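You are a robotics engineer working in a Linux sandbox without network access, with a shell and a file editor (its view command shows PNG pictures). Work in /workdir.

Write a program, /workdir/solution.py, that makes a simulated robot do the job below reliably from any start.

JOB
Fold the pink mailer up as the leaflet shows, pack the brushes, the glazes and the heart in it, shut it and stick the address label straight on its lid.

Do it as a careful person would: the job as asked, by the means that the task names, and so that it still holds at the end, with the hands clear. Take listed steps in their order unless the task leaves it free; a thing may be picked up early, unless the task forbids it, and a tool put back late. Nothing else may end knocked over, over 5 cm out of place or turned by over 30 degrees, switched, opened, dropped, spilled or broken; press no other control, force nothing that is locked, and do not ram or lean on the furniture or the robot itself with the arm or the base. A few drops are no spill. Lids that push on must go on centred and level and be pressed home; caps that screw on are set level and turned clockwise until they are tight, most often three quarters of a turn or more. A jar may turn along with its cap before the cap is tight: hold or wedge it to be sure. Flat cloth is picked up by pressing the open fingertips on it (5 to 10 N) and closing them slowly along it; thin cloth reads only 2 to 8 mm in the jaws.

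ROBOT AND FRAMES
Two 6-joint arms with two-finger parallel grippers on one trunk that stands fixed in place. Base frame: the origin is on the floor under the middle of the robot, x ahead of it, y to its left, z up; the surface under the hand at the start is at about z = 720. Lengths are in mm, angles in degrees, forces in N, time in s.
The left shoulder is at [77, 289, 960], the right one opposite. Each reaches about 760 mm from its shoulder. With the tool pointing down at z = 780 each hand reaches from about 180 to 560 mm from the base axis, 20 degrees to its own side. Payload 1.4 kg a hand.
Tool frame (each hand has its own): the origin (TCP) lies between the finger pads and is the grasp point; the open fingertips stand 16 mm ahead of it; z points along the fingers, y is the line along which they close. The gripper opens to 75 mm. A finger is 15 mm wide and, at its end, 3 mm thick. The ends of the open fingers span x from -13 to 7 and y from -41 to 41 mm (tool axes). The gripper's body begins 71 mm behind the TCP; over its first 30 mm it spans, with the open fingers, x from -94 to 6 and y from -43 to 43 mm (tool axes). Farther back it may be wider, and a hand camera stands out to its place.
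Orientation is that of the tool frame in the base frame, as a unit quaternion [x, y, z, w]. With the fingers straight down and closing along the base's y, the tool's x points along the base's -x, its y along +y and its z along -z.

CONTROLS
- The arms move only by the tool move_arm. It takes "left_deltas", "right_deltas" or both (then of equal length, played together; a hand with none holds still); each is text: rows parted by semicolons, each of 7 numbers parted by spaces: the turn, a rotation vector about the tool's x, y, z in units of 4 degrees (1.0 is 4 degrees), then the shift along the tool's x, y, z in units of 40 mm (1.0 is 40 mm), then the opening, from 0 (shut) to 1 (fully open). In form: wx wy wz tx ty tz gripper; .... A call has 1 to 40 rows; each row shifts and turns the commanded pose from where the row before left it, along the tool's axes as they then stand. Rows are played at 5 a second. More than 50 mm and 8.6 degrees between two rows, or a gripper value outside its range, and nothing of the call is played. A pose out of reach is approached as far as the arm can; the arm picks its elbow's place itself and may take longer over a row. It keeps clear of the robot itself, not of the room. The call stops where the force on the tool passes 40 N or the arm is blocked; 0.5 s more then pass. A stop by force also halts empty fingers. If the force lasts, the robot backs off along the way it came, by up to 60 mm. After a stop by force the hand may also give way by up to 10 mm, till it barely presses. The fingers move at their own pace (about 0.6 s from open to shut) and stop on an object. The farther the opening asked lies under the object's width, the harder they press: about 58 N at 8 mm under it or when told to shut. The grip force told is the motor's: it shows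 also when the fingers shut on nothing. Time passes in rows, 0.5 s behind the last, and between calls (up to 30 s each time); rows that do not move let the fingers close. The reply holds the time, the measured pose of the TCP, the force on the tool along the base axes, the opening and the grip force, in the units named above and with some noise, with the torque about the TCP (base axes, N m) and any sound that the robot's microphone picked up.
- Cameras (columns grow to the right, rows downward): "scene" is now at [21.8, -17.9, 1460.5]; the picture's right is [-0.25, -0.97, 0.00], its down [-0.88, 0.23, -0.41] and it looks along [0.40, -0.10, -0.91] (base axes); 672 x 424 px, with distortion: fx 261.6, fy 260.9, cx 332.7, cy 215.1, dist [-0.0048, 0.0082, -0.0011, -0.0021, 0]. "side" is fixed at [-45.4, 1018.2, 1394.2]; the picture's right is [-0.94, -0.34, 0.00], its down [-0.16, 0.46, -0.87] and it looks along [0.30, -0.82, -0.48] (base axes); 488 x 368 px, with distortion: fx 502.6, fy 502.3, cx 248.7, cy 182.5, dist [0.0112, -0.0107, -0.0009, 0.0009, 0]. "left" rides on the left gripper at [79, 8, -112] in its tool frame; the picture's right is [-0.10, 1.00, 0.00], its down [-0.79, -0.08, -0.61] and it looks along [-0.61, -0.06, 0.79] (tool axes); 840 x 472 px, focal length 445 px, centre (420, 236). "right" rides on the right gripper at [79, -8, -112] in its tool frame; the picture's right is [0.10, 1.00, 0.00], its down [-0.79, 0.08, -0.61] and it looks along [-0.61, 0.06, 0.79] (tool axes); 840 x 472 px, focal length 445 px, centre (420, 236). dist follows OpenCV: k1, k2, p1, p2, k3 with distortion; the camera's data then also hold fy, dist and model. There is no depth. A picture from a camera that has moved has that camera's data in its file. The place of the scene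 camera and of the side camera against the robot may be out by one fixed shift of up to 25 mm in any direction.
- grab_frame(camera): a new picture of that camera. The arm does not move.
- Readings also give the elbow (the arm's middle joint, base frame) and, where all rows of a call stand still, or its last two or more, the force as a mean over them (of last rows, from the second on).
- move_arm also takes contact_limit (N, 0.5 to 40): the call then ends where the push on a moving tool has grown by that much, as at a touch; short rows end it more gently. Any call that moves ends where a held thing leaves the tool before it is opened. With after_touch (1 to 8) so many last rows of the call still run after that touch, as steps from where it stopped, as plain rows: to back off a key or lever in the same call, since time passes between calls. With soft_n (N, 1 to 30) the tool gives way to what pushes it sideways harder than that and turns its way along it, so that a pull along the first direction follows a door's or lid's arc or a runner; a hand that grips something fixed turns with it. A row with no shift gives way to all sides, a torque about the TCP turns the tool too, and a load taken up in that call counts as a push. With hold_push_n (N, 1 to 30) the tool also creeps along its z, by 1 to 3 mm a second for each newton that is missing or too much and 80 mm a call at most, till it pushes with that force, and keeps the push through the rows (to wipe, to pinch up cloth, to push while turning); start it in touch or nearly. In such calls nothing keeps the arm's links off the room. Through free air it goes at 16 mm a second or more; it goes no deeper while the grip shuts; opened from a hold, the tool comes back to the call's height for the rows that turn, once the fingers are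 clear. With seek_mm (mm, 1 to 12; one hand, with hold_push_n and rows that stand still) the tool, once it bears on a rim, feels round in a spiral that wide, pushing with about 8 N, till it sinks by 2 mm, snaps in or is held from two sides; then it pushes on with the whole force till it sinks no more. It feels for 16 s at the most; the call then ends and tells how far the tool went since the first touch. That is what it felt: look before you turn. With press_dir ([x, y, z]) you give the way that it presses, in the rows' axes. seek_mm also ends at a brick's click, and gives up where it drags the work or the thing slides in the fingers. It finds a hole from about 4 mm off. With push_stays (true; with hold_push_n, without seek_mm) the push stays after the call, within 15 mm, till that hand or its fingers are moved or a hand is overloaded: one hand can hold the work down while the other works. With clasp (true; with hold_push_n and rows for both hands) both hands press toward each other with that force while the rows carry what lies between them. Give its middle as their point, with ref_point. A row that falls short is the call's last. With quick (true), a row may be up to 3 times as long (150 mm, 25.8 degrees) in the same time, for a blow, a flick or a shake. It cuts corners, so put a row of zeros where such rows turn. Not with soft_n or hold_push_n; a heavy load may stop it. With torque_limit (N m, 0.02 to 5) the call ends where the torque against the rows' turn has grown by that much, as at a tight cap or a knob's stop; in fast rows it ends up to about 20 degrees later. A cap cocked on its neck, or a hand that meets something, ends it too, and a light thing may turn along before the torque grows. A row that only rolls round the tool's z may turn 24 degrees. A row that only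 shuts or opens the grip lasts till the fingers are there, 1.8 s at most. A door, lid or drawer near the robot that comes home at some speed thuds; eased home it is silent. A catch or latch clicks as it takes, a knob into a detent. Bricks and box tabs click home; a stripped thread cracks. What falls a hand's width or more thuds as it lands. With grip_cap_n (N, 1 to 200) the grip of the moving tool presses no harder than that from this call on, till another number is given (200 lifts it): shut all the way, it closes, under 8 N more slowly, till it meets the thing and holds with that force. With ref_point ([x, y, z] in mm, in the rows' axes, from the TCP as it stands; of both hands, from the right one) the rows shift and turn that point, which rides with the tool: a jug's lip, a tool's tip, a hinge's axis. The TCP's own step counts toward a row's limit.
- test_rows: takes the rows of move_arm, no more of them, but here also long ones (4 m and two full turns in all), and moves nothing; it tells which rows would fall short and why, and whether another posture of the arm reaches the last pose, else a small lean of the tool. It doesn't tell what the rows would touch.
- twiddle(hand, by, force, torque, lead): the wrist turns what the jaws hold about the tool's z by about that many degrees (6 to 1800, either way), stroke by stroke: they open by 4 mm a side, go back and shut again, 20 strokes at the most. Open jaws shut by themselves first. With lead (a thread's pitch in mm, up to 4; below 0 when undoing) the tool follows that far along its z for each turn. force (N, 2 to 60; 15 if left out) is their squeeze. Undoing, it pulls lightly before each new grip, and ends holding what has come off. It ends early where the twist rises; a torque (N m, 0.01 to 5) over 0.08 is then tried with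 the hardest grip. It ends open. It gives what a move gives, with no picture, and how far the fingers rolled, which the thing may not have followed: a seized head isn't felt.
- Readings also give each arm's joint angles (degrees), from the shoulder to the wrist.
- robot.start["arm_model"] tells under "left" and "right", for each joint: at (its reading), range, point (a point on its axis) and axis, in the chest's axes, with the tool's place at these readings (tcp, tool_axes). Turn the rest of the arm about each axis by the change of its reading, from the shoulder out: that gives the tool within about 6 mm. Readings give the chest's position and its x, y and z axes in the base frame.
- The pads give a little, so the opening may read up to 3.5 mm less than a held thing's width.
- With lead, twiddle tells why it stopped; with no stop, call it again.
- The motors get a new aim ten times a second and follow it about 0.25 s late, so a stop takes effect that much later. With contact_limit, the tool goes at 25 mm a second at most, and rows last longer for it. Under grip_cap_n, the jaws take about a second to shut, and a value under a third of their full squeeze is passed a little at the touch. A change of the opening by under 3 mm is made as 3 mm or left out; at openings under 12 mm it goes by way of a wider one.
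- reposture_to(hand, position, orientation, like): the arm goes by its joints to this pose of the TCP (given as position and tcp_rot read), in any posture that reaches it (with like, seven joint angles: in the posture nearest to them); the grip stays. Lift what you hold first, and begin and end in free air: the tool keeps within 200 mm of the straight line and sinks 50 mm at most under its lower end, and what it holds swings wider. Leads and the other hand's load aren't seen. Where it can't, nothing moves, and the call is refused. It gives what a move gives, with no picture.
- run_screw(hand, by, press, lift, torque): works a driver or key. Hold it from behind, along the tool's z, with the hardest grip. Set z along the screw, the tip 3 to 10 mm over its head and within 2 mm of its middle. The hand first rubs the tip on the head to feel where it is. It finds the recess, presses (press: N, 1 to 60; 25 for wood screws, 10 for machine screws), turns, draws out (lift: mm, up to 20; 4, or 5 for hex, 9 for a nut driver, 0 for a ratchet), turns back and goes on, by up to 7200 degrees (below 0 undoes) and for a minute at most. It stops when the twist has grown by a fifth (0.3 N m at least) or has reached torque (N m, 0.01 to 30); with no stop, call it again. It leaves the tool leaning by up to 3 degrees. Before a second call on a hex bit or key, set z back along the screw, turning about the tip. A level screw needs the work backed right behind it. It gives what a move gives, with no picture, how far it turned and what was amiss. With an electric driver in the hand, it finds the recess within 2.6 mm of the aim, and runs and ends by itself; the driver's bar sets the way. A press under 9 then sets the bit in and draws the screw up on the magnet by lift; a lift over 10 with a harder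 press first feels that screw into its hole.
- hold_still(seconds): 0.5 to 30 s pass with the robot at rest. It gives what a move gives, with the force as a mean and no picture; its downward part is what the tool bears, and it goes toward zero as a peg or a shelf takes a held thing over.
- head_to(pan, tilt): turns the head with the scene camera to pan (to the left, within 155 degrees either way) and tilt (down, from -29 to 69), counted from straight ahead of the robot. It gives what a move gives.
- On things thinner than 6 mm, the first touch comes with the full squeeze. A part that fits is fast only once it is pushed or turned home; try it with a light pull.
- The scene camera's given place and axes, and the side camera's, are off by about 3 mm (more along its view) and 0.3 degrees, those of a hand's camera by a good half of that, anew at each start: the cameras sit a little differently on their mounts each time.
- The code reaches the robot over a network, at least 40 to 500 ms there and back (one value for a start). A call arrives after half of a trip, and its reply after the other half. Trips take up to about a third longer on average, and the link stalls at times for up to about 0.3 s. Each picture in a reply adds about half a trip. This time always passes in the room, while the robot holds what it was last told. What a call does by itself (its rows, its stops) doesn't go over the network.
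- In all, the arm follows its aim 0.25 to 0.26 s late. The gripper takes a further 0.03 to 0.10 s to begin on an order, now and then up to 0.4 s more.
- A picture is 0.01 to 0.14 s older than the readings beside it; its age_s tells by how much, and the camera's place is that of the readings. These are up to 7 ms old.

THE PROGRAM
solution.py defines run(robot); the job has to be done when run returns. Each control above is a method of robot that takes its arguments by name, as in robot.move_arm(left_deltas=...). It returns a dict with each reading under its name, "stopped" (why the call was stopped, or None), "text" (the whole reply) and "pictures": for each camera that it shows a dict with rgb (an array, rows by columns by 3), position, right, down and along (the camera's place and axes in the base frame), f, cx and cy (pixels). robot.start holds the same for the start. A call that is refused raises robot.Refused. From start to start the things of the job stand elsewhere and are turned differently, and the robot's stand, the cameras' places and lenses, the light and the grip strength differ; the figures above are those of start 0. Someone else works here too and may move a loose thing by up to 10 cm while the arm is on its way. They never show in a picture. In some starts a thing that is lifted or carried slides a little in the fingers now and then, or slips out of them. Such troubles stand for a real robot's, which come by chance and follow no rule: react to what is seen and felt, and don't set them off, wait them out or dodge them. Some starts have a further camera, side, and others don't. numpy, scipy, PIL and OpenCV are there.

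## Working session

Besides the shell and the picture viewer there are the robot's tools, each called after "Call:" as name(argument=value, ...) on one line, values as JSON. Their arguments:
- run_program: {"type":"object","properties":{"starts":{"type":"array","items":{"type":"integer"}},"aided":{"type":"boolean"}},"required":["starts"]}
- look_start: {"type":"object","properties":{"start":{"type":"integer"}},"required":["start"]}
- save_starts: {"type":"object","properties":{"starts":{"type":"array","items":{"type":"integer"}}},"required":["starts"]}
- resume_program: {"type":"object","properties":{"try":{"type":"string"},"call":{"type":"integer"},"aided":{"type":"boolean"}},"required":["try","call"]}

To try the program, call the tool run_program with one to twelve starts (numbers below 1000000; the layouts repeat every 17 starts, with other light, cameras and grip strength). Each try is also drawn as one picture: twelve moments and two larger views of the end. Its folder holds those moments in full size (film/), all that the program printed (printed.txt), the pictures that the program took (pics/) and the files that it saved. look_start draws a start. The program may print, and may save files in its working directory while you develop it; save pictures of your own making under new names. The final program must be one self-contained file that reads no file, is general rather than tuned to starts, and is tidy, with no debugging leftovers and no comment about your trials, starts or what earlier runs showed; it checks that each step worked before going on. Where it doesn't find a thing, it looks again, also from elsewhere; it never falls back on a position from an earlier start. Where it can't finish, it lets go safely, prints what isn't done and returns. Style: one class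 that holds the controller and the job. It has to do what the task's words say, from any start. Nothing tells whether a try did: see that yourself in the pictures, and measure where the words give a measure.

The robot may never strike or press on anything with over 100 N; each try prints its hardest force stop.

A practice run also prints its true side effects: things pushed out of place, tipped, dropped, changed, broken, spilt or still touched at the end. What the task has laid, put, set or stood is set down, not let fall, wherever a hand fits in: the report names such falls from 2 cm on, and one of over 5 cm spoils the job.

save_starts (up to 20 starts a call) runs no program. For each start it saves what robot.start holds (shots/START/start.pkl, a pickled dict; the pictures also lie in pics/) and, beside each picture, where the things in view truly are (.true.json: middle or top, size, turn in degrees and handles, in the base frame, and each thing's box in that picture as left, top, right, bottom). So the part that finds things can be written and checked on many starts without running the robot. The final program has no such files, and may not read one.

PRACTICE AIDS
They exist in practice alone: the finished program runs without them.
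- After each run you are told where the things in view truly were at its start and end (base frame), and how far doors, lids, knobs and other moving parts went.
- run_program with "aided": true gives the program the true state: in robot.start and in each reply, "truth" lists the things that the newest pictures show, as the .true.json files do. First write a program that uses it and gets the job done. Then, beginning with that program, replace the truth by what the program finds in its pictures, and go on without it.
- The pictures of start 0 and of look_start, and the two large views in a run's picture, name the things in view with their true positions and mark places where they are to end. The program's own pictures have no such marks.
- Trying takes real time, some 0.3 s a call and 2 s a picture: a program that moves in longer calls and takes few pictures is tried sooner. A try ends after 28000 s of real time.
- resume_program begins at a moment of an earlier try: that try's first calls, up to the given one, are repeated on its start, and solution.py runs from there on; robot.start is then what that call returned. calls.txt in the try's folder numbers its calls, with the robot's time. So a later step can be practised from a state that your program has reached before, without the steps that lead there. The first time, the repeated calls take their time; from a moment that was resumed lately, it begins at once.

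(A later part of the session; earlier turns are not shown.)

```bash
cd /workdir && cat dev/c0_head.py && cat dev/c5_fold.py
```

```text
"""Fold a roll-end mailer, pack it, shut it and label it, with two soft arms and their cameras."""
from types import SimpleNamespace

import cv2
import numpy as np
from scipy.ndimage import map_coordinates
from scipy.spatial.distance import cdist
from scipy.spatial.transform import Rotation

HANDS = ('left', 'right')
OTHER = {'left': 'right', 'right': 'left'}
SIDE = {'left': -1, 'right': 1}     # sign of the mailer's X on each hand's side
TABLE = 720.0                       # height of the table top
CARD = 2.5                          # thickness of the card
TIP = 16.0                          # the fingertips stand this far ahead of the TCP
PINCH = 56.0                        # the opening with which the fingers come down over a standing panel
DOWN = np.diag([-1.0, 1.0, -1.0])   # tool pointing down, camera toward the robot
STIFFNESS = np.array([80, 80, 80, 10, 10, 10.0])            # of the joints, N m a radian
FRICTION = np.array([0.2, 0.6, 0.48, 0.25, 0.2, 0.22])      # degrees by which the joints trail
# A finger from its tip backward: z, the x of its sloping back, its thickness. Its front is at x = 7.
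FINGER = ((16, -4, 2), (8, -11, 3.5), (0, -18, 5), (-9, -27, 7), (-19, -38, 11), (-30, -50, 15),
          (-38, -72, 18), (-46, -95, 21), (-58, -95, 22))


class Failed(Exception):
    """A step of the job could not be done."""


# ---------------------------------------------------------------- geometry

def unit(v):
    v = np.asarray(v, float)
    return v / np.linalg.norm(v)


def turn(vector):
    """Rotation matrix of a rotation vector in degrees."""
    return cv2.Rodrigues(np.radians(np.asarray(vector, float)))[0]


def rx(a):
    return turn([a, 0, 0])


def ry(a):
    return turn([0, a, 0])


def rz(a):
    return turn([0, 0, a])


def rotvec(R):
    return np.degrees(Rotation.from_matrix(R).as_rotvec())


def pose(p=(0, 0, 0), R=np.eye(3)):
    T = np.eye(4)
    T[:3, :3], T[:3, 3] = R, p
    return T


def inverse(T):
    return pose(-T[:3, :3].T @ T[:3, 3], T[:3, :3].T)


def about(point, R):
    """The motion that turns by R about a point."""
    return pose(point - R @ point, R)


def apply(T, points):
    return np.asarray(points, float) @ T[:3, :3].T + T[:3, 3]


def nudge(v):
    return pose(v[:3], turn(v[3:6]))


def difference(A, B):
    """Shift and turn that lead from pose B to pose A, along the outer axes."""
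    return np.r_[A[:3, 3] - B[:3, 3], rotvec(A[:3, :3] @ B[:3, :3].T)]


def blend(A, B, share):
    d = difference(B, A) * share
    return pose(A[:3, 3] + d[:3], turn(d[3:]) @ A[:3, :3])


def between(A, B, step, swing):
    """Poses after A up to B, at most `step` mm and `swing` degrees apart."""
    d = difference(B, A)
    n = int(max(1, np.ceil(np.linalg.norm(d[:3]) / step), np.ceil(np.linalg.norm(d[3:]) / swing)))
    return [blend(A, B, i / n) for i in range(1, n + 1)]


def wrap(angle, period=360.0):
    return (angle + period / 2) % period - period / 2


def project(cam, T, points):
    """Pixels and depths of points, seen by a camera at pose T."""
    c = (points - T[:3, 3]) @ T[:3, :3]
    depth = np.maximum(c[..., 2], 1.0)
    x, y = c[..., 0] / depth, c[..., 1] / depth
    if cam.dist is not None:
        k1, k2, p1, p2, k3 = cam.dist
        r2 = np.minimum(x * x + y * y, 4.0)
        k = 1 + r2 * (k1 + r2 * (k2 + r2 * k3))
        x, y = (x * k + 2 * p1 * x * y + p2 * (r2 + 2 * x * x),
                y * k + 2 * p2 * x * y + p1 * (r2 + 2 * y * y))
    return np.stack([cam.fx * x + cam.cx, cam.fy * y + cam.cy], -1), c[..., 2]


def sample(image, uv, outside=np.nan):
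    return map_coordinates(image, [uv[..., 1], uv[..., 0]], order=1, cval=outside)


def prism(T, outline, low, high):
    """A convex, anticlockwise outline drawn out along the z of a frame."""
    corners = np.array(outline, float)
    edges = np.roll(corners, -1, 0) - corners
    normals = edges[:, ::-1] * [1, -1] / np.linalg.norm(edges, axis=1)[:, None]
    return SimpleNamespace(T=T, normals=normals, limits=(normals * corners).sum(1), low=low, high=high)


def block(T, length, width, low, high):
    return prism(T, np.array([(1, -1), (1, 1), (-1, 1), (-1, -1)]) * [length / 2, width / 2], low, high)


def distance(solid, points):
    p = (points - solid.T[:3, 3]) @ solid.T[:3, :3]
    across = (p[..., :2] @ solid.normals.T - solid.limits).max(-1)
    up = np.maximum(solid.low - p[..., 2], p[..., 2] - solid.high)
    return np.where((across > 0) & (up > 0), np.hypot(across, up), np.maximum(across, up))


PLATE = block(pose([-20, 0, 0]), 410, 1000, 785, 918)       # the slab that the arms stand on, with their margin


def tilted(forward, leftward, twist):
    """The tool pointing down, twisted about the vertical, its fingers then swung forward and to the left."""
    return turn([leftward, -forward, 0]) @ rz(twist) @ DOWN


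def hand_shape(opening):
    """Balls (x, y, z, radius) that cover the hand, in the tool's frame."""
    balls = [(x, s * (opening / 2 + y), z, 0)
             for z, back, thick in FINGER for x in np.linspace(back, 7, 2 + int(-back / 24))
             for s in (-1, 1) for y in (0, thick)]
    balls += [(x, y, -62, 6) for x in (-89, -45, 0) for y in (-44, 44)]
    balls += [(x, y, -84, 15) for x in (-79, -44, -9) for y in (-28, 0, 28)]
    balls += [(-44, 0, -118, 34), (-44, 0, -142, 34), (10, 0, -122, 16), (45, 0, -125, 18), (76, 0, -122, 26)]
    return np.array(balls, float)


SHUT_TIP = np.array([(x, s * np.interp(-z, -np.array(FINGER)[:, 0], np.array(FINGER)[:, 2]), z)
                     for z in np.arange(TIP, -46, -2) for s in (-1, 1)
                     for x in (7, np.interp(-z, -np.array(FINGER)[:, 0], np.array(FINGER)[:, 1]))])


# ---------------------------------------------------------------- the mailer
# Its frame: origin on the table under the middle of the floor, X to the right, Y toward the lid.

def make_panels():
    """Each panel: parent, a point on its crease, the crease's direction, outline in the flat blank."""
    def whole(half):
        return half + [(-x, y) for x, y in half[::-1]]

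    panels = {
        'floor': (None, (0, 0), (1, 0), whole([(98.2, -59), (98.2, 59)])),
        'front': ('floor', (0, -59), (-1, 0),
                  whole([(4, -111.5), (9, -115.5), (11, -121.9), (95, -121.9), (95, -59)])),
        'back': ('floor', (0, 59), (1, 0), whole([(95, 59), (95, 122)])),
        'lid': ('back', (0, 122), (1, 0), whole([(87.7, 122), (87.7, 236.5)])),
        'flap': ('lid', (0, 236.5), (1, 0),
                 whole([(82.7, 236.5), (82.7, 273), (80, 283), (72, 291.3), (61, 294.2)])),
    }
    ear = [(95, 62), (146, 62), (150, 66), (150, 104), (124, 118.3), (95, 120)]
    for hand, s in SIDE.items():
        for name, parent, x, outline in (
                ('front ear', 'front', 95, [(x, -y) for x, y in ear[::-1]]),
                ('back ear', 'back', 95, ear),
                ('outer', 'floor', 98.2, [(98.2, -60.5), (161.2, -60.5), (161.2, 60.5), (98.2, 60.5)]),
                ('top', hand + ' outer', 161.2,
                 [(161.2, -56.7), (168.2, -56.4), (168.2, 56.4), (161.2, 56.7)]),
                ('inner', hand + ' top', 168.2,
                 [(168.2, -56.4), (229.3, -53.5), (229.3, 53.5), (168.2, 56.4)]),
                ('wing', 'lid', 87.7, [(87.7, 124), (97, 126.3), (105, 130), (115, 138), (128.3, 152.7),
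                                       (141.1, 174.5), (141.1, 212), (87.7, 230.5)])):
            panels[f'{hand} {name}'] = (parent, (s * x, 0), (0, -s), [(s * u, v) for u, v in outline][::s])
    return panels


def rim_points(outline, spacing=4.0):
    """Points along an anticlockwise outline, with their outward normals."""
    points, normals = [], []
    corners = np.array(outline, float)
    for a, b in zip(corners, np.roll(corners, -1, 0)):
        length = np.linalg.norm(b - a)
        d = (b - a) / length
        for t in np.linspace(2, length - 2, int(length / spacing)):
            points.append([*(a + d * t), CARD / 2])
            normals.append([d[1], -d[0], 0])
    return np.array(points), np.array(normals)


PANELS = make_panels()
CREASES = [name for name in PANELS if name != 'floor']
HULLS = {name: prism(None, cv2.convexHull(np.float32(panel[3]))[:, 0], 0, CARD) for name, panel in PANELS.items()}
RIMS = {name: rim_points(panel[3]) for name, panel in PANELS.items()}


def crease_frame(name):
    """A frame on a panel's crease in the flat blank: x along the crease, y across the panel."""
    _, point, axis, _ = PANELS[name]
    return pose([*point, CARD / 2], rz(np.degrees(np.arctan2(axis[1], axis[0]))))


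def spring(name, angle):
    """The torque in N mm with which a crease resists being bent this far for the first time."""
    length = np.ptp(apply(inverse(crease_frame(name)), [(*p, 0) for p in PANELS[name][3]])[:, 0])
    return 0.017 * length * (8.4 + 0.4 * angle)


def panel_poses(angles):
    """For each panel the motion that takes it from the flat blank to its place at these crease angles."""
    poses = {'floor': np.eye(4)}
    for name in CREASES:
        parent, point, axis, _ = PANELS[name]
        R = turn(np.array([*axis, 0]) * angles.get(name, 0.0))
        poses[name] = poses[parent] @ about(np.array([*point, CARD / 2]), R)
    return poses


# ---------------------------------------------------------------- what is estimated
# One Gaussian estimate holds the mailer's place and creases and the errors of the cameras and arms.

BOX = slice(0, 3)
FOLDS = slice(3, 3 + len(CREASES))
ERRORS = {'scene': slice(FOLDS.stop, FOLDS.stop + 6),
          'left': slice(FOLDS.stop + 6, FOLDS.stop + 26),
          'right': slice(FOLDS.stop + 26, FOLDS.stop + 46)}
STATES = ERRORS['right'].stop
SCENE_SPREAD = [12, 12, 15, 0.3, 0.3, 0.3]
# An arm's errors: six joint offsets, shift and tilt of its base, the camera's mount, sag of the wrist.
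ARM_SPREAD = [0.7, 0.8, 0.6, 3, 2.5, 3, 9, 4, 2, 0.5, 0.6, 1.5, 1.5, 2.5, 0.2, 0.2, 0.2, 0.02, 0.2, 0.4]
SHOT_SPREAD = [0.4, 0.4, 0.4, 0.08, 0.08, 0.08]     # what differs from one picture to the next


    # ------------------------------------------------------------ folding

    def crease(self, name, folds=None):
        """The true frame of a crease, as it is fixed in the parent panel."""
        return self.box() @ panel_poses({**self.angles(), **(folds or {})})[PANELS[name][0]] @ crease_frame(name)

    @staticmethod
    def straddle(grip, inset, roll, opening):
        """The pose with one fingertip on the card, `inset` inside a crease, and the other one out over the panel."""
        R = ry(grip.lean) @ DOWN @ rz(180 * (grip.flip > 0))
        lowest = min(apply(pose(R=R), [(7, 0, TIP), (-4, 0, TIP)]), key=lambda p: p[2])
        foot = [grip.along, -inset, CARD / 2 + 2.5 * np.sin(np.radians(roll))]
        return grip.frame @ pose(foot, rx(roll)) @ pose(np.array([0, opening / 2, 0]) - lowest, R)

    def pry_grip(self, hand, name):
        """Where along a crease, and how tilted, a hand can pry a panel up."""
        corners = apply(inverse(crease_frame(name)), [(*p, 0) for p in PANELS[name][3]])
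        width = corners[:, 1].max()
        edge = corners[corners[:, 1] > width - 0.5, 0]
        ends = (edge.min() + 12, edge.max() - 12)
        if name == 'front':
            ends = (25, ends[1]) if hand == 'left' else (ends[0], -25)
        frame = self.crease(name)

        def grip(along, lean, flip, roll):
            return SimpleNamespace(hand=hand, frame=frame, width=width, along=along, lean=lean, flip=flip, roll=roll)

        def plan(*values):
            g = grip(*values)
            poses = [self.straddle(g, 5, roll, 75) for roll in (0, g.roll / 2, g.roll)]
            return [pose([0, 0, 65]) @ poses[0], *poses]

        own = [name] + [child for child in CREASES if PANELS[child][0] == name]
        ranges = [(ends[0], np.mean(ends), ends[1]), (-40, 0, 40), (-1, 0, 1), (32, 44, 44)]
        return grip(*self.choose(hand, plan, ranges, [dict(opening=75, touch='all', ignore=own)] * 4))

    def finger(self, grip, which):
        """Where the pinning (1) or the working (-1) fingertip is, in the frame of the crease."""
        y = which * (1 if grip.flip > 0 else -1) * self.arms[grip.hand].opening / 2
        return apply(inverse(grip.frame) @ self.tool(grip.hand), [1.5, y, TIP])

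    def rock(self, grip, inset, rolls, gap, load=1.0, lift=0.0, **options):
        """Rolls the hand about the pinning fingertip. `gap` is the jaws' width by then."""
        arm = self.arms[grip.hand]
        arm.bearing = np.array([1.5, (1 if grip.flip > 0 else -1) * gap / 2 * load, TIP])
        stages = np.linspace((rolls[0], arm.opening), (rolls[1], gap), 5)[1:]
        self.move(grip.hand, *[pose([0, 0, lift]) @ self.straddle(grip, inset, *stage) for stage in stages], **options)

    def land(self, grip, inset, roll, gap, force, load):
        """Sets the pinning fingertip down."""
        T = self.straddle(grip, inset, roll, gap)
        self.move(grip.hand, pose([0, 0, 5]) @ T, opening=gap, step=8, grip_cap_n=200)
        self.settle(grip.hand, tries=2)
        self.move(grip.hand, T, step=3)
        self.rock(grip, inset, (roll, roll), gap, load, push=[0, 0, -force])

    def take_off(self, grip, inset):
        self.rock(grip, inset, (grip.roll, grip.roll), 75, opening=75, push=[0, 0, 0])
        self.rock(grip, inset, (grip.roll, 2), 75, lift=7)

    def pry(self, grip):
        """Lifts a panel that lies flat: the working finger feels its way to the edge and takes it along by friction."""
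        hand, arm, gap = grip.hand, self.arms[grip.hand], grip.width + 7
        self.land(grip, 2, -2.5, gap, 4, 0)
        self.say('down', hand)
        self.rock(grip, 11, (-2.5, -2.5), gap, 0, push=-2.5 * grip.frame[:3, 1] - [0, 0, 4])
        self.say('swept', hand)
        inset = -self.finger(grip, 1)[1]
        self.rock(grip, inset, (-2.5, -2.5), gap, 0.4, push=[0, 0, -16])
        self.move(hand, opening=0, grip_cap_n=8)
        self.say('shut', hand)
        grip.frame = grip.frame @ pose([0, self.finger(grip, -1)[1] - grip.width, 0])
        gap, inset = arm.opening, -self.finger(grip, 1)[1]
        self.rock(grip, inset, (-2.5, grip.roll), gap)
        self.say('rolled', hand)
        held = arm.opening > max(gap - 15, 0.7 * grip.width)
        self.take_off(grip, inset)
        self.say('back', hand)
        return held

    def start_fold(self, hand, name):
        """Breaks a crease with one hand, so that the panel stands off the table."""
        arm, grip = self.arms[hand], self.pry_grip(hand, name)
        self.note('pry', hand, name, [grip.along, grip.lean, grip.flip, grip.roll])
        self.go(hand, pose([0, 0, 65]) @ self.straddle(grip, 5, 0, 75), 75)
        self.loosen(2, 0.7)
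        self.track([self.shot(hand)])
        grip.frame = self.crease(name)
        done = any(self.pry(grip) for _ in range(3))
        arm.bearing = np.array([1.5, 0, TIP])
        self.move(hand, pose([0, 0, 60]) @ arm.goal, step=10, grip_cap_n=200)
        self.expect({name: 15}, 4)
        self.say('off', hand)
        return done

    def hold(self, hand, states, avoid, force=14, span=(-20, 50, 70)):
        """Presses the floor down with open fingers, clear of the panels in these states and of the other hand."""
        opening = 60

        def plan(x, y, heading, lean):
            T = self.standing(rz(heading) @ tilted(lean, 0, 0), apply(self.box(), [x, y, CARD]))
            return [T @ pose([0, 0, -30])] + [T] * len(states)

        s = SIDE[hand]
        ranges = [np.sort(np.multiply(span, s)), (-35, 0, 35), (-150, 50 * s, 150), (-45, 10, 55)]
        stages = [dict(opening=opening)] + [dict(opening=opening, touch='all', folds=state) for state in states]
        values = self.choose(hand, plan, ranges, stages, avoid=avoid)
        self.note('hold', hand, values)
        above, T = plan(*values)[:2]
        self.go(hand, above, opening)
        self.move(hand, T, step=6)
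        self.move(hand, push=[0, 0, -force])
        self.say('held', hand)

    @staticmethod
    def standing(R, point):
        """The pose in which the lowest corner of the fingertips is on a point."""
        return pose(point - min(apply(pose(R=R), [(7, 0, TIP), (-4, 0, TIP)]), key=lambda p: p[2]), R)

    def let_go(self, hand):
        self.move(hand, push=[0, 0, 0])
        self.move(hand, self.arms[hand].goal @ pose([0, 0, -30]), step=10)
        self.rest(hand)

    def contact(self, name, state, stretch, depth=16, upper=False):
        """Where a panel can be pushed: under a stretch of its edge, with the fingertips up to `depth` from it."""
        frame = self.box() @ panel_poses({**self.angles(), **state})[name]
        R = frame[:3, :3] @ crease_frame(name)[:3, :3]
        return SimpleNamespace(name=name, state=state, depth=depth, out=R[:, 1], way=R[:, 2] * (-1 if upper else 1),
                               ends=apply(frame, [(*p, CARD * upper) for p in stretch]))

    @staticmethod
    def touching(contact, share, R):
        """The pose in which the shut fingers, turned by R, touch a panel at a contact."""
        p = (SHUT_TIP - [1.5, 0, TIP]) @ R.T
        out, high = p @ contact.out, p @ contact.way
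        edge = [1 - share, share] @ contact.ends
        lag = 14 if contact.way[2] < 0.5 else np.clip(edge[2] - TABLE - 6, 3, 14)
        depth = out[high > lag].min(initial=contact.depth)
        tip = edge - depth * contact.out - high[out <= depth + 1e-6].max(initial=0) * contact.way
        return pose(tip - R @ [1.5, 0, TIP] - np.clip(10 - depth, 0, 5) * contact.out, R), depth

    def push_plan(self, hand, contacts, liked, back=30, ignore=()):
        """The shut fingers push through these contacts and then give way again. `liked` are their first and last tilts."""
        def plan(share, twist, more, *tilts):
            poses = []
            for contact, part in zip(contacts, np.linspace(0, 1, len(contacts))):
                poses.append(self.touching(contact, share, tilted(*[1 - part, part] @ np.reshape(tilts, (2, 2)), twist + part * more))[0])
            near = pose(7 * contacts[0].out - contacts[0].way) @ poses[0]
            off = pose(-back * contacts[-1].way) @ poses[-1]
            return [near @ pose([0, 0, -35]), near, *poses, off, off @ pose([0, 0, -35])]

        def merit(share, twist, more, *tilts):
            return (self.touching(contacts[0], share, tilted(*tilts[:2], twist))[1] + 2) / 7

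        ranges = [(0, 0.5, 1), (-200, 30 * SIDE[hand], 200), (-90, 0, 90)]
        ranges += [(-65, v, 65) for x, y in liked for v in self.box()[:2, :2] @ [x, y]]
        stages = [dict(opening=0, touch='card', folds=c.state, ignore=[c.name, *ignore])
                  for c in (*contacts[:1] * 2, *contacts, *contacts[-1:] * 2)]
        return plan, ranges, stages, merit

    def push_over(self, hand, name, angles, stretch, liked, holder=True):
        """Pushes a raised panel over with shut fingers while the other hand holds the floor down."""
        states = [{name: angle} for angle in angles]
        plan, ranges, stages, merit = self.push_plan(hand, [self.contact(name, s, stretch) for s in states], liked)
        values = self.choose(hand, plan, ranges, stages, merit)
        self.note('push', hand, name, values)
        path = plan(*values)
        if holder:
            self.hold(OTHER[hand], states[::2], self.occupied(hand, path, 0), 20)
        self.go(hand, path[0], 0)
        self.move(hand, path[1], step=6)
        self.settle(hand, tries=1)
        self.say('near', hand)
        for state, T in zip(states, path[2:-2]):
            contact = self.contact(name, state, stretch)
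            slope = np.degrees(np.arcsin(np.clip(-T[:3, 2] @ contact.out, -1, 1)))
            bite = 4.0 * np.clip((70 - slope) / 30, 0, 1) * (state[name] < 70)
            self.move(hand, T, push=contact.way * spring(name, state[name]) / 45 - bite * contact.out, step=8)
            self.say('%d' % state[name], hand)
        self.move(hand, push=contact.way * 8)
        self.take(self.robot.hold_still(seconds=2))
        self.say('pressed', hand)
        self.move(hand, *path[-2:], push=[0, 0, 0], step=8)
        self.say('off', hand)

    def pinch_path(self, hand, name, states, spot, heading, ignore=(), least=0.15):
        """The poses in which the fingers come down over a panel, take it by its faces and lead it through these states.

        `spot` and `heading` are the ranges of the pads' place and of the fingers' direction in the flat blank.
        """
        frames = [state.get('box', self.box()) @ panel_poses({**self.angles(), **state})[name] for state in ({}, *states)]

        def plan(u, v, angle, flip, askew, tipped):
            pads = pose([u, v, CARD / 2], rz(angle) @ ry(90) @ rz(90 if flip > 0 else -90))
            tool = pose([2, 0, 10 - TIP])
            over = frames[0] @ pads @ nudge([0, 0, 0, tipped, 0, askew]) @ tool
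            return [over @ pose([0, 0, -45]), over] + [frame @ pads @ tool for frame in frames[1:]]

        stages = [dict(opening=PINCH)] * 2 + [
            dict(opening=CARD, touch='card', folds=state, ignore=[name, *ignore]) for state in states]
        values = self.choose(hand, plan, [*spot, heading, (-1, 0, 1), (-40, 0, 40), (-20, 0, 20)], stages, least=least)
        self.note('pinch', hand, name, values)
        return plan(*values)

    def pinch(self, hand, above, T, first):
        """Takes a panel between the fingers. Returns whether it is there."""
        self.go(hand, above, PINCH)
        self.move(hand, T, step=8)
        self.move(hand, first, opening=10, ramp=True, step=4, swing=6)
        self.settle(hand, tries=1)
        self.move(hand, opening=0)
        self.say('pinched', hand)
        return self.arms[hand].opening > 0.6

    def unpinch(self, hand):
        self.move(hand, opening=24, push=[0, 0, 0])
        self.move(hand, self.arms[hand].goal @ pose([0, 0, -45]), step=10)

    def swing(self, hand, name, states, spot, heading, ignore=(), holder=True):
        """Bends a standing panel round by its faces, and back to where it will rest."""
        path = self.pinch_path(hand, name, states, spot, heading, ignore)
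        if holder:
            self.hold(OTHER[hand], states[::2], self.occupied(hand, path, PINCH), span=(0, 90, 160))
        self.pinch(hand, *path[:3])
        for state, T in zip(states[1:], path[3:]):
            self.move(hand, T, step=8, swing=6)
            self.say('%d' % state[name], hand)
        self.unpinch(hand)
        self.expect({name: states[-1][name]}, 5)
        self.say('off', hand)

    @staticmethod
    def ear_handle(name):
        """Where, and from which direction, a back ear can be pinched."""
        s = SIDE[name.split()[0]]
        return [np.sort([133 * s, 136 * s, 139 * s]), (88, 96, 103)], np.sort([-30 * s, 15 * s, 70 * s]) + 90 + 90 * s

    def drag(self, hand, name, place):
        """Moves the mailer by a standing panel."""
        states = [{'box': blend(self.box(), self.box(place), share)} for share in (0, 0.5, 1)]
        path = self.pinch_path(hand, name, states, *self.ear_handle(name))
        self.pinch(hand, *path[:3])
        self.x[BOX] = place
        self.move(hand, *path[3:], step=10, swing=3)
        self.settle(hand)
        self.say('dragged', hand)
        self.unpinch(hand)
        self.loosen(4, 2)

    def raise_back(self, hand):
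        """Raises the back wall by one of its ears, in several goes, and then holds the mailer down by that ear."""
        name = hand + ' back ear'
        for go in range(5):
            now = self.angles()['back']
            for stroke in (66, 56, 46):
                goal = min(now + stroke, 87)
                angles = np.linspace(now, goal, 4)
                try:
                    path = self.pinch_path(hand, name, [{'back': a, name: 92} for a in angles], *self.ear_handle(name),
                                           least=0.15 if stroke == 46 else 0.7)
                    break
                except Failed:
                    if stroke == 46:
                        raise
            if go == 0:
                self.hold(OTHER[hand], [{}, {'back': 45}, {'back': 90}], self.occupied(hand, path, PINCH), 10, (110, 150, 165))
            self.pinch(hand, *path[:3])
            self.move(hand, *path[3:], push=[0, 0, -2], step=6)
            self.say('raised %d' % goal, hand)
            if goal == 87:
                break
            rest = 0.6 * (goal - 14)
            share = (rest - now) / (goal - now) * 3
            self.move(hand, *path[:2 + int(share):-1], blend(*path[2 + int(share):][:2], share % 1), step=6)
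            self.unpinch(hand)
            self.expect({'back': rest}, 3)
            self.say('let go', hand)
        self.move(hand, push=[0, 0, -12])
        self.expect({'back': 87}, 2)
        self.say('down', hand)
        self.let_go(OTHER[hand])

    def roll_plan(self, hand):
        """One finger curls a side wall over its ears; the other one then backs the outer wall."""
        outer, top, inner = (f'{hand} {part}' for part in ('outer', 'top', 'inner'))
        frame, s, begun = self.crease(outer), SIDE[hand], self.angles()[inner]
        curl = [(0, 0, begun, 45), (20, 8, 22, 45), (42, 16, 26, 45), (65, 16, 32, 44), (84, 18, 38, 42),
                (84, 32, 58, 36), (84, 48, 78, 32), (86, 62, 94, 32), (90, 80, 100, 32)]
        states = [{outer: a, top: b, inner: c} for a, b, c, _ in curl]
        contacts = [self.contact(inner, state, [(229.3 * s, 50 * s), (229.3 * s, -50 * s)]) for state in states]
        spots = [apply(inverse(frame), c.ends.mean(0) - (61 - row[3]) * c.out) for c, row in zip(contacts, curl)]

        def layout(along, flip, lean, last_lean, roll, most):
            for k, (_, y, z) in enumerate(spots):
                wall = CARD / 2 + 38 / np.tan(np.radians(max(curl[k][0], 1)))
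                tilt = [roll, (2 * roll + most) / 3, (roll + 2 * most) / 3, most, most][k] if k < 5 else min(
                    most, np.degrees(np.arctan2(max(z - 35, 0), wall - y)))
                gap = (0, 0, 40, 70)[k] if k < 4 else min(75, (wall - y) / np.cos(np.radians(tilt)))
                R = rx(-tilt) @ ry(np.interp(k, (0, 5), (lean, last_lean))) @ DOWN @ rz(180 * (flip > 0))
                tip = pose([along, y, z], R) @ pose([-1.5, 0, -TIP])
                if k < 3:
                    tip = inverse(frame) @ self.touching(contacts[k], 0.5 + along / 100, frame[:3, :3] @ R)[0]
                yield frame @ pose(rx(-tilt)[:, 1] * gap / 2) @ tip, gap

        def plan(*values):
            poses = [T for T, _ in layout(*values)]
            near = pose(8 * contacts[0].out) @ poses[0]
            return [near @ pose([0, 0, -35]), near, *poses, poses[-1] @ pose([0, 0, -55])]

        own = [outer, top, inner, hand + ' front ear', hand + ' back ear']
        stages = [dict(opening=gap, touch='card', folds=state, ignore=own) for state, gap in zip(
            [states[0]] * 2 + states + states[-1:], (0, 0, 0, 0, 40, 70, 66, 52, 38, 25, 10, 30))]
        ranges = [(-25, 0, 25), (-1, 0, 1), (-40, 0, 40), (-45, 0, 45), (15, 45, 52), (50, 58, 62)]
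        values = self.choose(hand, plan, ranges, stages)
        self.note('roll', hand, values)
        return plan(*values), [gap for _, gap in layout(*values)], contacts

    def roll(self, hand):
        path, gaps, contacts = self.roll_plan(hand)
        self.go(hand, path[0], 0)
        self.move(hand, path[1], step=6)
        self.settle(hand, tries=1)
        self.say('near', hand)
        for k, (T, gap, contact) in enumerate(zip(path[2:], gaps, contacts)):
            push = contact.way * (0.5, 1, 1, 0.5, 0.3, 1, 1.5, 1, 0)[k] - contact.out * (2, 1, 0, 0, 0, 0, 0, 0, 0)[k]
            self.move(hand, T, opening=max(gap, 12 * (k > 3)), ramp=True, push=push, step=7, firm=False)
            self.say('roll %d' % k, hand)
            if k in (3, 5, 7): self.snap('scene', OTHER[hand])
        self.move(hand, opening=0, grip_cap_n=25, firm=False)
        self.say('squeezed', hand)
        self.snap('scene', hand)
        self.move(hand, opening=30, grip_cap_n=200)
        self.say('opened', hand)
        self.move(hand, path[-1], step=10)
```

```bash
cd /workdir && cat dev/c1_arm.py && cat dev/c3_move.py && cat dev/harness.py
```

```text
class Packer:
    """The controller of the two arms, and the job."""

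    def __init__(self, robot):
        self.robot = robot
        self.random = np.random.default_rng(0)
        self.things = {}
        self.arms = {hand: self.read_model(robot.start, hand) for hand in HANDS}
        self.take(robot.start)
        self.x = np.zeros(STATES)
        spread = np.zeros(STATES)
        spread[ERRORS['scene']] = SCENE_SPREAD
        for hand in HANDS:
            spread[ERRORS[hand]] = ARM_SPREAD
        self.P = np.diag(np.maximum(spread, 0.01) ** 2)
        for hand, arm in self.arms.items():
            arm.grip = min(1.0, arm.opening / 75)
            self.resync(hand)

    # ------------------------------------------------------------ kinematics

    @staticmethod
    def read_model(start, hand):
        """The arm's measures, from its joints as they stand when all of them read zero."""
        model, used = start['arm_model'][hand], [0, 1, 3, 4, 5, 6]
        T, p = pose(start['chest position']), []
        for i in used:
            p.append(apply(T, model['point'][i]))
            T = T @ about(np.array(model['point'][i]), turn(unit(model['axis'][i]) * -model['at'][i]))
        tcp, fore = apply(T, model['tcp']), p[3] - p[2]
        return SimpleNamespace(
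            limits=np.array(model['range'])[used], base=np.r_[p[0][:2], p[1][2]],
            links=np.array([p[1][0] - p[0][0], p[2][2] - p[1][2], np.linalg.norm(fore), p[5][2] - p[3][2]]),
            bend=np.arctan2(-fore[0], fore[2]), wrist=np.array([p[5][0] - tcp[0], 0, -abs(tcp[1] - p[4][1])]),
            q=None, way=np.zeros(6), cargo=np.zeros((0, 4)))

    def take(self, reply):
        """Keeps the readings of a reply."""
        self.reply = reply
        for hand, arm in self.arms.items():
            q = np.array(reply[hand + '_joint angles'])[[0, 1, 3, 4, 5, 6]]
            if arm.q is not None:
                arm.way = np.where(np.abs(q - arm.q) > 0.25, np.sign(q - arm.q), arm.way)
            arm.q = q
            arm.read = pose(reply[hand + '_position'], Rotation.from_quat(reply[hand + '_tcp_rot']).as_matrix())
            arm.opening = reply[hand + '_opening']
            arm.force = np.array(reply[hand + '_contact_force'])

    def chain(self, hand, q):
        """The tool's pose and the joints' places and axes, for one or many sets of joint angles."""
        arm, s = self.arms[hand], SIDE[hand]
        a = np.moveaxis(np.radians(q), -1, 0)[..., None]
        up, sin, cos = np.array([0, 0, 1.0]), np.sin(a), np.cos(a)
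        out, side = cos[0] * [1, 0, 0] + sin[0] * [0, s, 0], cos[0] * [0, s, 0] - sin[0] * [1, 0, 0]
        points = [arm.base + 0 * out, arm.base + arm.links[0] * out]
        for length, pitch in zip(arm.links[1:], (a[1], a[1] + a[2] - arm.bend, a[1] + a[2] + a[3])):
            link, across = np.sin(pitch) * out + np.cos(pitch) * up, np.cos(pitch) * out - np.sin(pitch) * up
            points.append(points[-1] + length * link)
        z = sin[4] * link + cos[4] * side
        x = cos[5] * across - sin[5] * (cos[4] * link - sin[4] * side)
        T = np.zeros(z.shape[:-1] + (4, 4))
        T[..., :3, :3] = np.stack([x, np.cross(z, x), z], -1)
        T[..., :3, 3], T[..., 3, 3] = points[-1] - T[..., :3, :3] @ arm.wrist, 1
        return T, np.stack(points + points[-1:], -2), s * np.stack([up + 0 * z, side, side, side, across, z], -2)

    def solve(self, hand, T):
        """Joint angles for one or many poses, and how many degrees are left to the nearest limit."""
        arm, mirror = self.arms[hand], np.array([1, SIDE[hand], 1])
        w = (T[..., :3, 3] + T[..., :3, :3] @ arm.wrist - arm.base) * mirror
        q1 = np.arctan2(w[..., 1], w[..., 0])
        (xo, xs, xu), (zo, zs, zu) = [
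            (v[..., 0] * np.cos(q1) + v[..., 1] * np.sin(q1), v[..., 1] * np.cos(q1) - v[..., 0] * np.sin(q1), v[..., 2])
            for v in (T[..., :3, 0] * mirror, T[..., :3, 2] * mirror)]
        q5, pitch = np.arccos(np.clip(zs, -1, 1)), np.arctan2(zo, zu) % (2 * np.pi)
        sin, cos = np.sin(pitch), np.cos(pitch)
        q6 = np.arctan2(xs * np.sin(q5) - (xo * sin + xu * cos) * zs, xo * cos - xu * sin)
        offset, upper, fore, last = arm.links
        r, h = np.hypot(w[..., 0], w[..., 1]) - offset - last * sin, w[..., 2] - last * cos
        span = (r * r + h * h - upper ** 2 - fore ** 2) / (2 * upper * fore)
        elbow = np.arccos(np.clip(span, -1, 1))
        q2 = np.arctan2(r, h) - np.arctan2(fore * np.sin(elbow), upper + fore * np.cos(elbow))
        q = np.degrees(np.stack([q1, q2, elbow + arm.bend, pitch - q2 - elbow - arm.bend, q5, q6], -1))
        margin = np.minimum(q - arm.limits[:, 0], arm.limits[:, 1] - q).min(-1)
        return q, np.minimum(margin, (0.97 - span) * 100)

    def load(self, hand, q):
        """Roughly the torques of the arm's own weight about its joints, in N m."""
        T, p, axes = self.chain(hand, q)
        torque = np.zeros(6)
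        for centre, mass, last in (((p[1] + p[2]) / 2, 1.4, 2), ((p[2] + p[3]) / 2, 1.0, 3),
                                   (p[4] - 40 * SIDE[hand] * axes[4], 0.8, 4), (apply(T, [-44, 0, -100]), 0.7, 6)):
            moment = np.cross(centre - p[:last], [0, 0, -0.00981 * mass])
            torque[:last] += (moment * axes[:last]).sum(1)
        return torque - [0, 10, 5, 0.5, 0, 0]

    def flaws(self, hand, errors, load, way=0.0):
        """How the arm's base truly stands, and what the joints truly have beyond their readings."""
        sag = load * [0, 0.035 + errors[17], 0, 0.7 + errors[18], 0.4 + errors[19], 0]
        play = way * np.array([0.11, 0.03, 0, 0.01, 0.05, 0.04])
        tilt = turn([errors[9] - 0.35 * SIDE[hand], errors[10] - 1.0, 0])
        return pose(errors[6:9]) @ about(self.arms[hand].base - [0, 0, 41], tilt), errors[:6] + sag - play

    def offset(self, hand, q, errors=None, way=0.0, load=None):
        """The motion that leads from where the tool is read to where it truly is."""
        base, more = self.flaws(hand, self.x[ERRORS[hand]] if errors is None else errors,
                                self.load(hand, q) if load is None else load, way)
        true, read = self.chain(hand, np.array([q + more, q]))[0]
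        return base @ true @ inverse(read)

    def tool(self, hand):
        """The best estimate of where the tool truly is."""
        arm = self.arms[hand]
        return self.offset(hand, arm.q, way=arm.way) @ arm.read

    def joints_for(self, hand, goal):
        """Joint readings at which the tool truly is at the goal, and the margin to the limits."""
        errors = self.x[ERRORS[hand]]
        q, margin = self.solve(hand, inverse(self.flaws(hand, errors, np.zeros(6))[0]) @ goal)
        q = q - self.flaws(hand, errors, self.load(hand, q - errors[:6]))[1]
        return q, self.solve(hand, self.chain(hand, q)[0])[1] if margin > -3 else margin

    # ------------------------------------------------------------ motion

    def resync(self, hand):
        """Takes the place where the arm stands as its aim."""
        arm = self.arms[hand]
        arm.command, arm.goal, arm.aim = arm.read, self.tool(hand), arm.q.copy()
        arm.trim, arm.drag, arm.push, arm.bearing = np.zeros(6), np.zeros(6), np.zeros(3), np.array([1.5, 0, TIP])

    def command_for(self, hand, q, push):
        """The pose to command so that the joints come to q and the fingertips push with a force."""
        arm = self.arms[hand]
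        arm.drag = np.clip(arm.drag + (q - arm.aim) * 4, -1, 1)
        arm.aim, arm.push = q, push
        T, points, axes = self.chain(hand, q)
        torque = (np.cross(apply(T, arm.bearing) - points, push) * axes).sum(1) / 1000
        return self.chain(hand, q + arm.trim + arm.drag * FRICTION + np.degrees(torque / STIFFNESS))[0]

    def drive(self, aims, grips=None, pushes=None, ramp=False, **options):
        """Leads the arms through lists of joint angles; all begin and end together."""
        count = max(len(qs) for qs in aims.values())
        commands, openings = {}, {}
        for hand, qs in aims.items():
            arm = self.arms[hand]
            qs = np.array([arm.aim, *qs])
            qs = np.array([np.interp(np.linspace(0, 1, count + 1), np.linspace(0, 1, len(qs)), q) for q in qs.T]).T
            push = np.linspace(arm.push, (pushes or {}).get(hand, arm.push), count + 1)
            commands[hand] = [self.command_for(hand, q, force) for q, force in zip(qs[1:], push[1:])]
            grip = (grips or {}).get(hand, arm.grip)
            openings[hand], arm.grip = np.linspace(arm.grip if ramp else grip, grip, count + 1)[1:], grip
        rows = {hand: [] for hand in aims}
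        for k in range(count):
            parts = max(len(between(self.arms[hand].command, commands[hand][k], 45, 8)) for hand in aims)
            for hand in aims:
                arm = self.arms[hand]
                for part in range(parts, 0, -1):
                    command = blend(arm.command, commands[hand][k], 1 / part)
                    D, arm.command = inverse(arm.command) @ command, command
                    row = (*rotvec(D[:3, :3]) / 4, *D[:3, 3] / 40, openings[hand][k])
                    rows[hand].append(' '.join(f'{v:.5f}' for v in row))
        for k in range(0, len(next(iter(rows.values()))), 40):
            self.send({hand: r[k:k + 40] for hand, r in rows.items()}, **options)

    def send(self, rows, firm=True, **options):
        self.take(self.robot.move_arm(**{hand + '_deltas': '; '.join(r) for hand, r in rows.items()}, **options))
        if self.reply['stopped'] or 'out of reach' in self.reply['text']:
            for hand in rows:
                self.resync(hand)
            if firm:
                raise Failed('an arm was stopped: ' + str(self.reply['stopped'] or 'out of reach'))

    def play(self, paths, grips=None, pushes=None, step=15.0, swing=4.0, **options):
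        """Leads hands straight from pose to pose."""
        aims = {}
        for hand, path in paths.items():
            goals = [self.arms[hand].goal]
            for T in path:
                goals += between(goals[-1], T, step, swing)
            aims[hand], margins = zip(*[self.joints_for(hand, T) for T in goals[1:]])
            if min(margins) < -0.5:
                raise Failed(f'the {hand} arm cannot reach {goals[-1][:3, 3].round()}')
        for hand, path in paths.items():
            self.arms[hand].goal = path[-1]
        self.drive(aims, grips, pushes, **options)

    def move(self, hand, *path, opening=None, push=None, **options):
        self.play({hand: path or [self.arms[hand].goal]}, None if opening is None else {hand: opening / 75},
                  None if push is None else {hand: np.array(push, float)}, **options)

    def miss(self, hand):
        """How far the fingertips are from their goal, in the mailer's axes."""
        return self.box()[:3, :3].T @ (apply(self.tool(hand), [0, 0, TIP]) - apply(self.arms[hand].goal, [0, 0, TIP]))

    def settle(self, *hands, within=1.0, tries=3):
        """Takes out what friction, sag and light loads leave between the hands and their goals."""
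        for _ in range(tries):
            aims = {}
            for hand in hands:
                arm = self.arms[hand]
                if np.linalg.norm(self.miss(hand)) > within:
                    arm.aim = self.joints_for(hand, arm.goal)[0]
                    short = arm.aim - arm.q
                    turned = (np.abs(short) > 0.12) & (short * arm.drag < 0)
                    arm.trim = np.clip(arm.trim + np.where(turned, 0, short), -2.5, 2.5)
                    arm.drag = np.where(turned, np.sign(short), arm.drag)
                    aims[hand] = [arm.aim]
            if not aims:
                return
            self.drive(aims)

import pickle, os, glob, json, time as _time
np.set_printoptions(precision=1, suppress=True, linewidth=190)
SHORT = {'front wall': 'F', 'back wall': 'B', 'lid': 'L', 'tuck flap': 'T', 'left front ear': 'lfe', 'left back ear': 'lbe', 'right front ear': 'rfe', 'right back ear': 'rbe',
         'left outer wall': 'lo', 'left wall top': 'lt', 'left inner wall': 'li', 'right outer wall': 'ro', 'right wall top': 'rt', 'right inner wall': 'ri', 'left lid wing': 'lw', 'right lid wing': 'rw'}
LONG = {'F': 'front', 'B': 'back', 'L': 'lid', 'T': 'flap', 'lfe': 'left front ear', 'lbe': 'left back ear', 'rfe': 'right front ear', 'rbe': 'right back ear', 'lo': 'left outer', 'lt': 'left top', 'li': 'left inner',
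        'ro': 'right outer', 'rt': 'right top', 'ri': 'right inner', 'lw': 'left wing', 'rw': 'right wing'}
class Counter:
    def __init__(s, robot, n=0): s.r, s.n, s.start, s.Refused, s.truth, s.extra = robot, n, robot.start, robot.Refused, {}, []
    def __getattr__(s, k):
        def f(**kw):
            r = getattr(s.r, k)(**kw); s.n += 1
            if r.get('truth'): s.truth.update({t['name']: t for t in r['truth']})
            if k != 'grab_frame' and k != 'test_rows':
                ex = [l for l in r['text'].split('\n') if l and not l.startswith(('left_', 'right_', 'chest', 'head', 'time', 'left joints', 'right joints'))]
                if ex or r['stopped']: print('  !%d' % s.n, r['stopped'], ex)
            return r
        return f
class Dev(Packer):
    LOGQ = []
    def send(self, rows, **o):
        super().send(rows, **o)
        for h in rows:
            a = self.arms[h]; Dev.LOGQ.append((h, self.robot.n, a.aim, a.trim, a.drag, self.solve(h, a.command)[0], a.q, a.push, a.force))
    def truth(self):
        T = self.robot.truth; out = []
        for k, v in SHORT.items():
            t = T.get('pink mailer ' + k)
            if t and abs(t['now']) > 1.5: out.append('%s%d' % (v, t['now']))
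        m = T.get('pink mailer')
        return (('box%s y%d t%d ' % ([int(v) for v in m['centre']], m['yaw'], m['tilt'])) if m else '') + ' '.join(out)
    def say(self, tag, *hands):
        s = '#%d %s ' % (self.robot.n, tag)
        for h in hands:
            a = self.arms[h]; s += '%s miss%s F%s o%.0f ' % (h[0], self.miss(h), (self.box()[:3, :3].T @ a.force).round().astype(int), a.opening)
        t = self.truth().split(); old = getattr(self, 'told', []); self.told = t
        if t[:5] == old[:5]: t = t[5:]
        print(s + '| ' + ' '.join(w for w in t if w not in old[5:]))
    def mark(self, name):
        d = {k: v for k, v in self.__dict__.items() if k not in ('robot', 'reply')}
        d['true0'] = getattr(self, 'true0', None)
        pickle.dump((self.robot.n, self.reply['time'], d), open('ck_%s.pkl' % name, 'wb')); print('MARK', name, 'call', self.robot.n)
    @classmethod
    def make(cls, robot, ck=None):
        if ck is None: return cls(Counter(robot))
        n, t, d = pickle.load(open(ck, 'rb')); j = cls.__new__(cls); j.__dict__.update(d); j.robot = Counter(robot, n); j.reply = robot.start
        return j
    def cheat(self, box=False):
        T = self.robot.truth
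        for k, v in SHORT.items():
            t = T.get('pink mailer ' + k)
            if t: self.expect({LONG[v]: t['now']}, 0.5)
        for n in ('goods board', 'label feeder', 'brushes', 'glazes', 'heart'):
            if n in T:
                t = T[n]; self.things[n] = block(pose([*t['centre'][:2], 0], rz(t['yaw'])), *t['size'][:2], *t['foot_top_z'])
        if box:
            t = T['pink mailer']
            for i, v in enumerate((*t['centre'][:2], t['yaw'])): self.assume(i, v, 1)
    def note(self, *a): print(*[np.array(v) if isinstance(v, list) else v for v in a], 'room %.2f' % self.room)
    def choose(self, hand, plan, ranges, stages, merit=None, avoid=None, start=None, least=0.15):
        v = super().choose(hand, plan, ranges, stages, merit, avoid, start, -1e9)
        if merit and merit(*v) < 0.9: print('  merit %.2f' % merit(*v))
        if self.room < max(least, getattr(self, 'WHY', 0)): self.why(hand, plan(*v), stages, avoid, v)
        if self.room < least: raise Failed('no room ' + hand)
        return v
    def why(self, hand, poses, stages, avoid, v):
        q, m = self.true_joints(hand, np.array(poses)); out = []
        for k, st in enumerate(stages):
            c = self.clearance(hand, q[k:k + 1], avoid=avoid, **st)[0]; s = '%d:' % k
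            if m[k] < 6: s += ' lim%.0f %s' % (m[k], q[k].astype(int))
            if c < 0.7:
                s += ' c%.1f' % c
                for n in [*PANELS, *self.things, 'plate']:
                    if self.clearance(hand, q[k:k + 1], avoid=avoid, **{**st, 'ignore': [*st.get('ignore', ()), n]})[0] > c + 0.01: s += ' ' + n; break
                else: s += ' arm' if self.clearance(hand, q[k:k + 1], avoid=np.array([[0, 0, 9e3, 1.]]), **st)[0] > c + 0.01 else ' table?'
            if len(s) > 3: out.append(s)
        print('  why', hand, np.array(v), 'room %.2f' % self.room, '; '.join(out))
    def ang(self, short):
        k = [k for k, v in SHORT.items() if v == short][0]; return self.robot.truth['pink mailer ' + k]['now']
    def snap(self, *names):
        return [self.robot.grab_frame(camera=n) for n in names]
    def done(self): pickle.dump(Dev.LOGQ, open('logq.pkl', 'wb'))
def run(robot):
    j = Dev.make(robot, CK)
    try: experiment(j)
    except Failed as e:
        import traceback; print('FAILED', e, [(f.name, f.lineno) for f in traceback.extract_tb(e.__traceback__)][1:], 'room', getattr(j, 'room', None)); j.snap('scene'); print(j.truth())
    finally: j.done()
```

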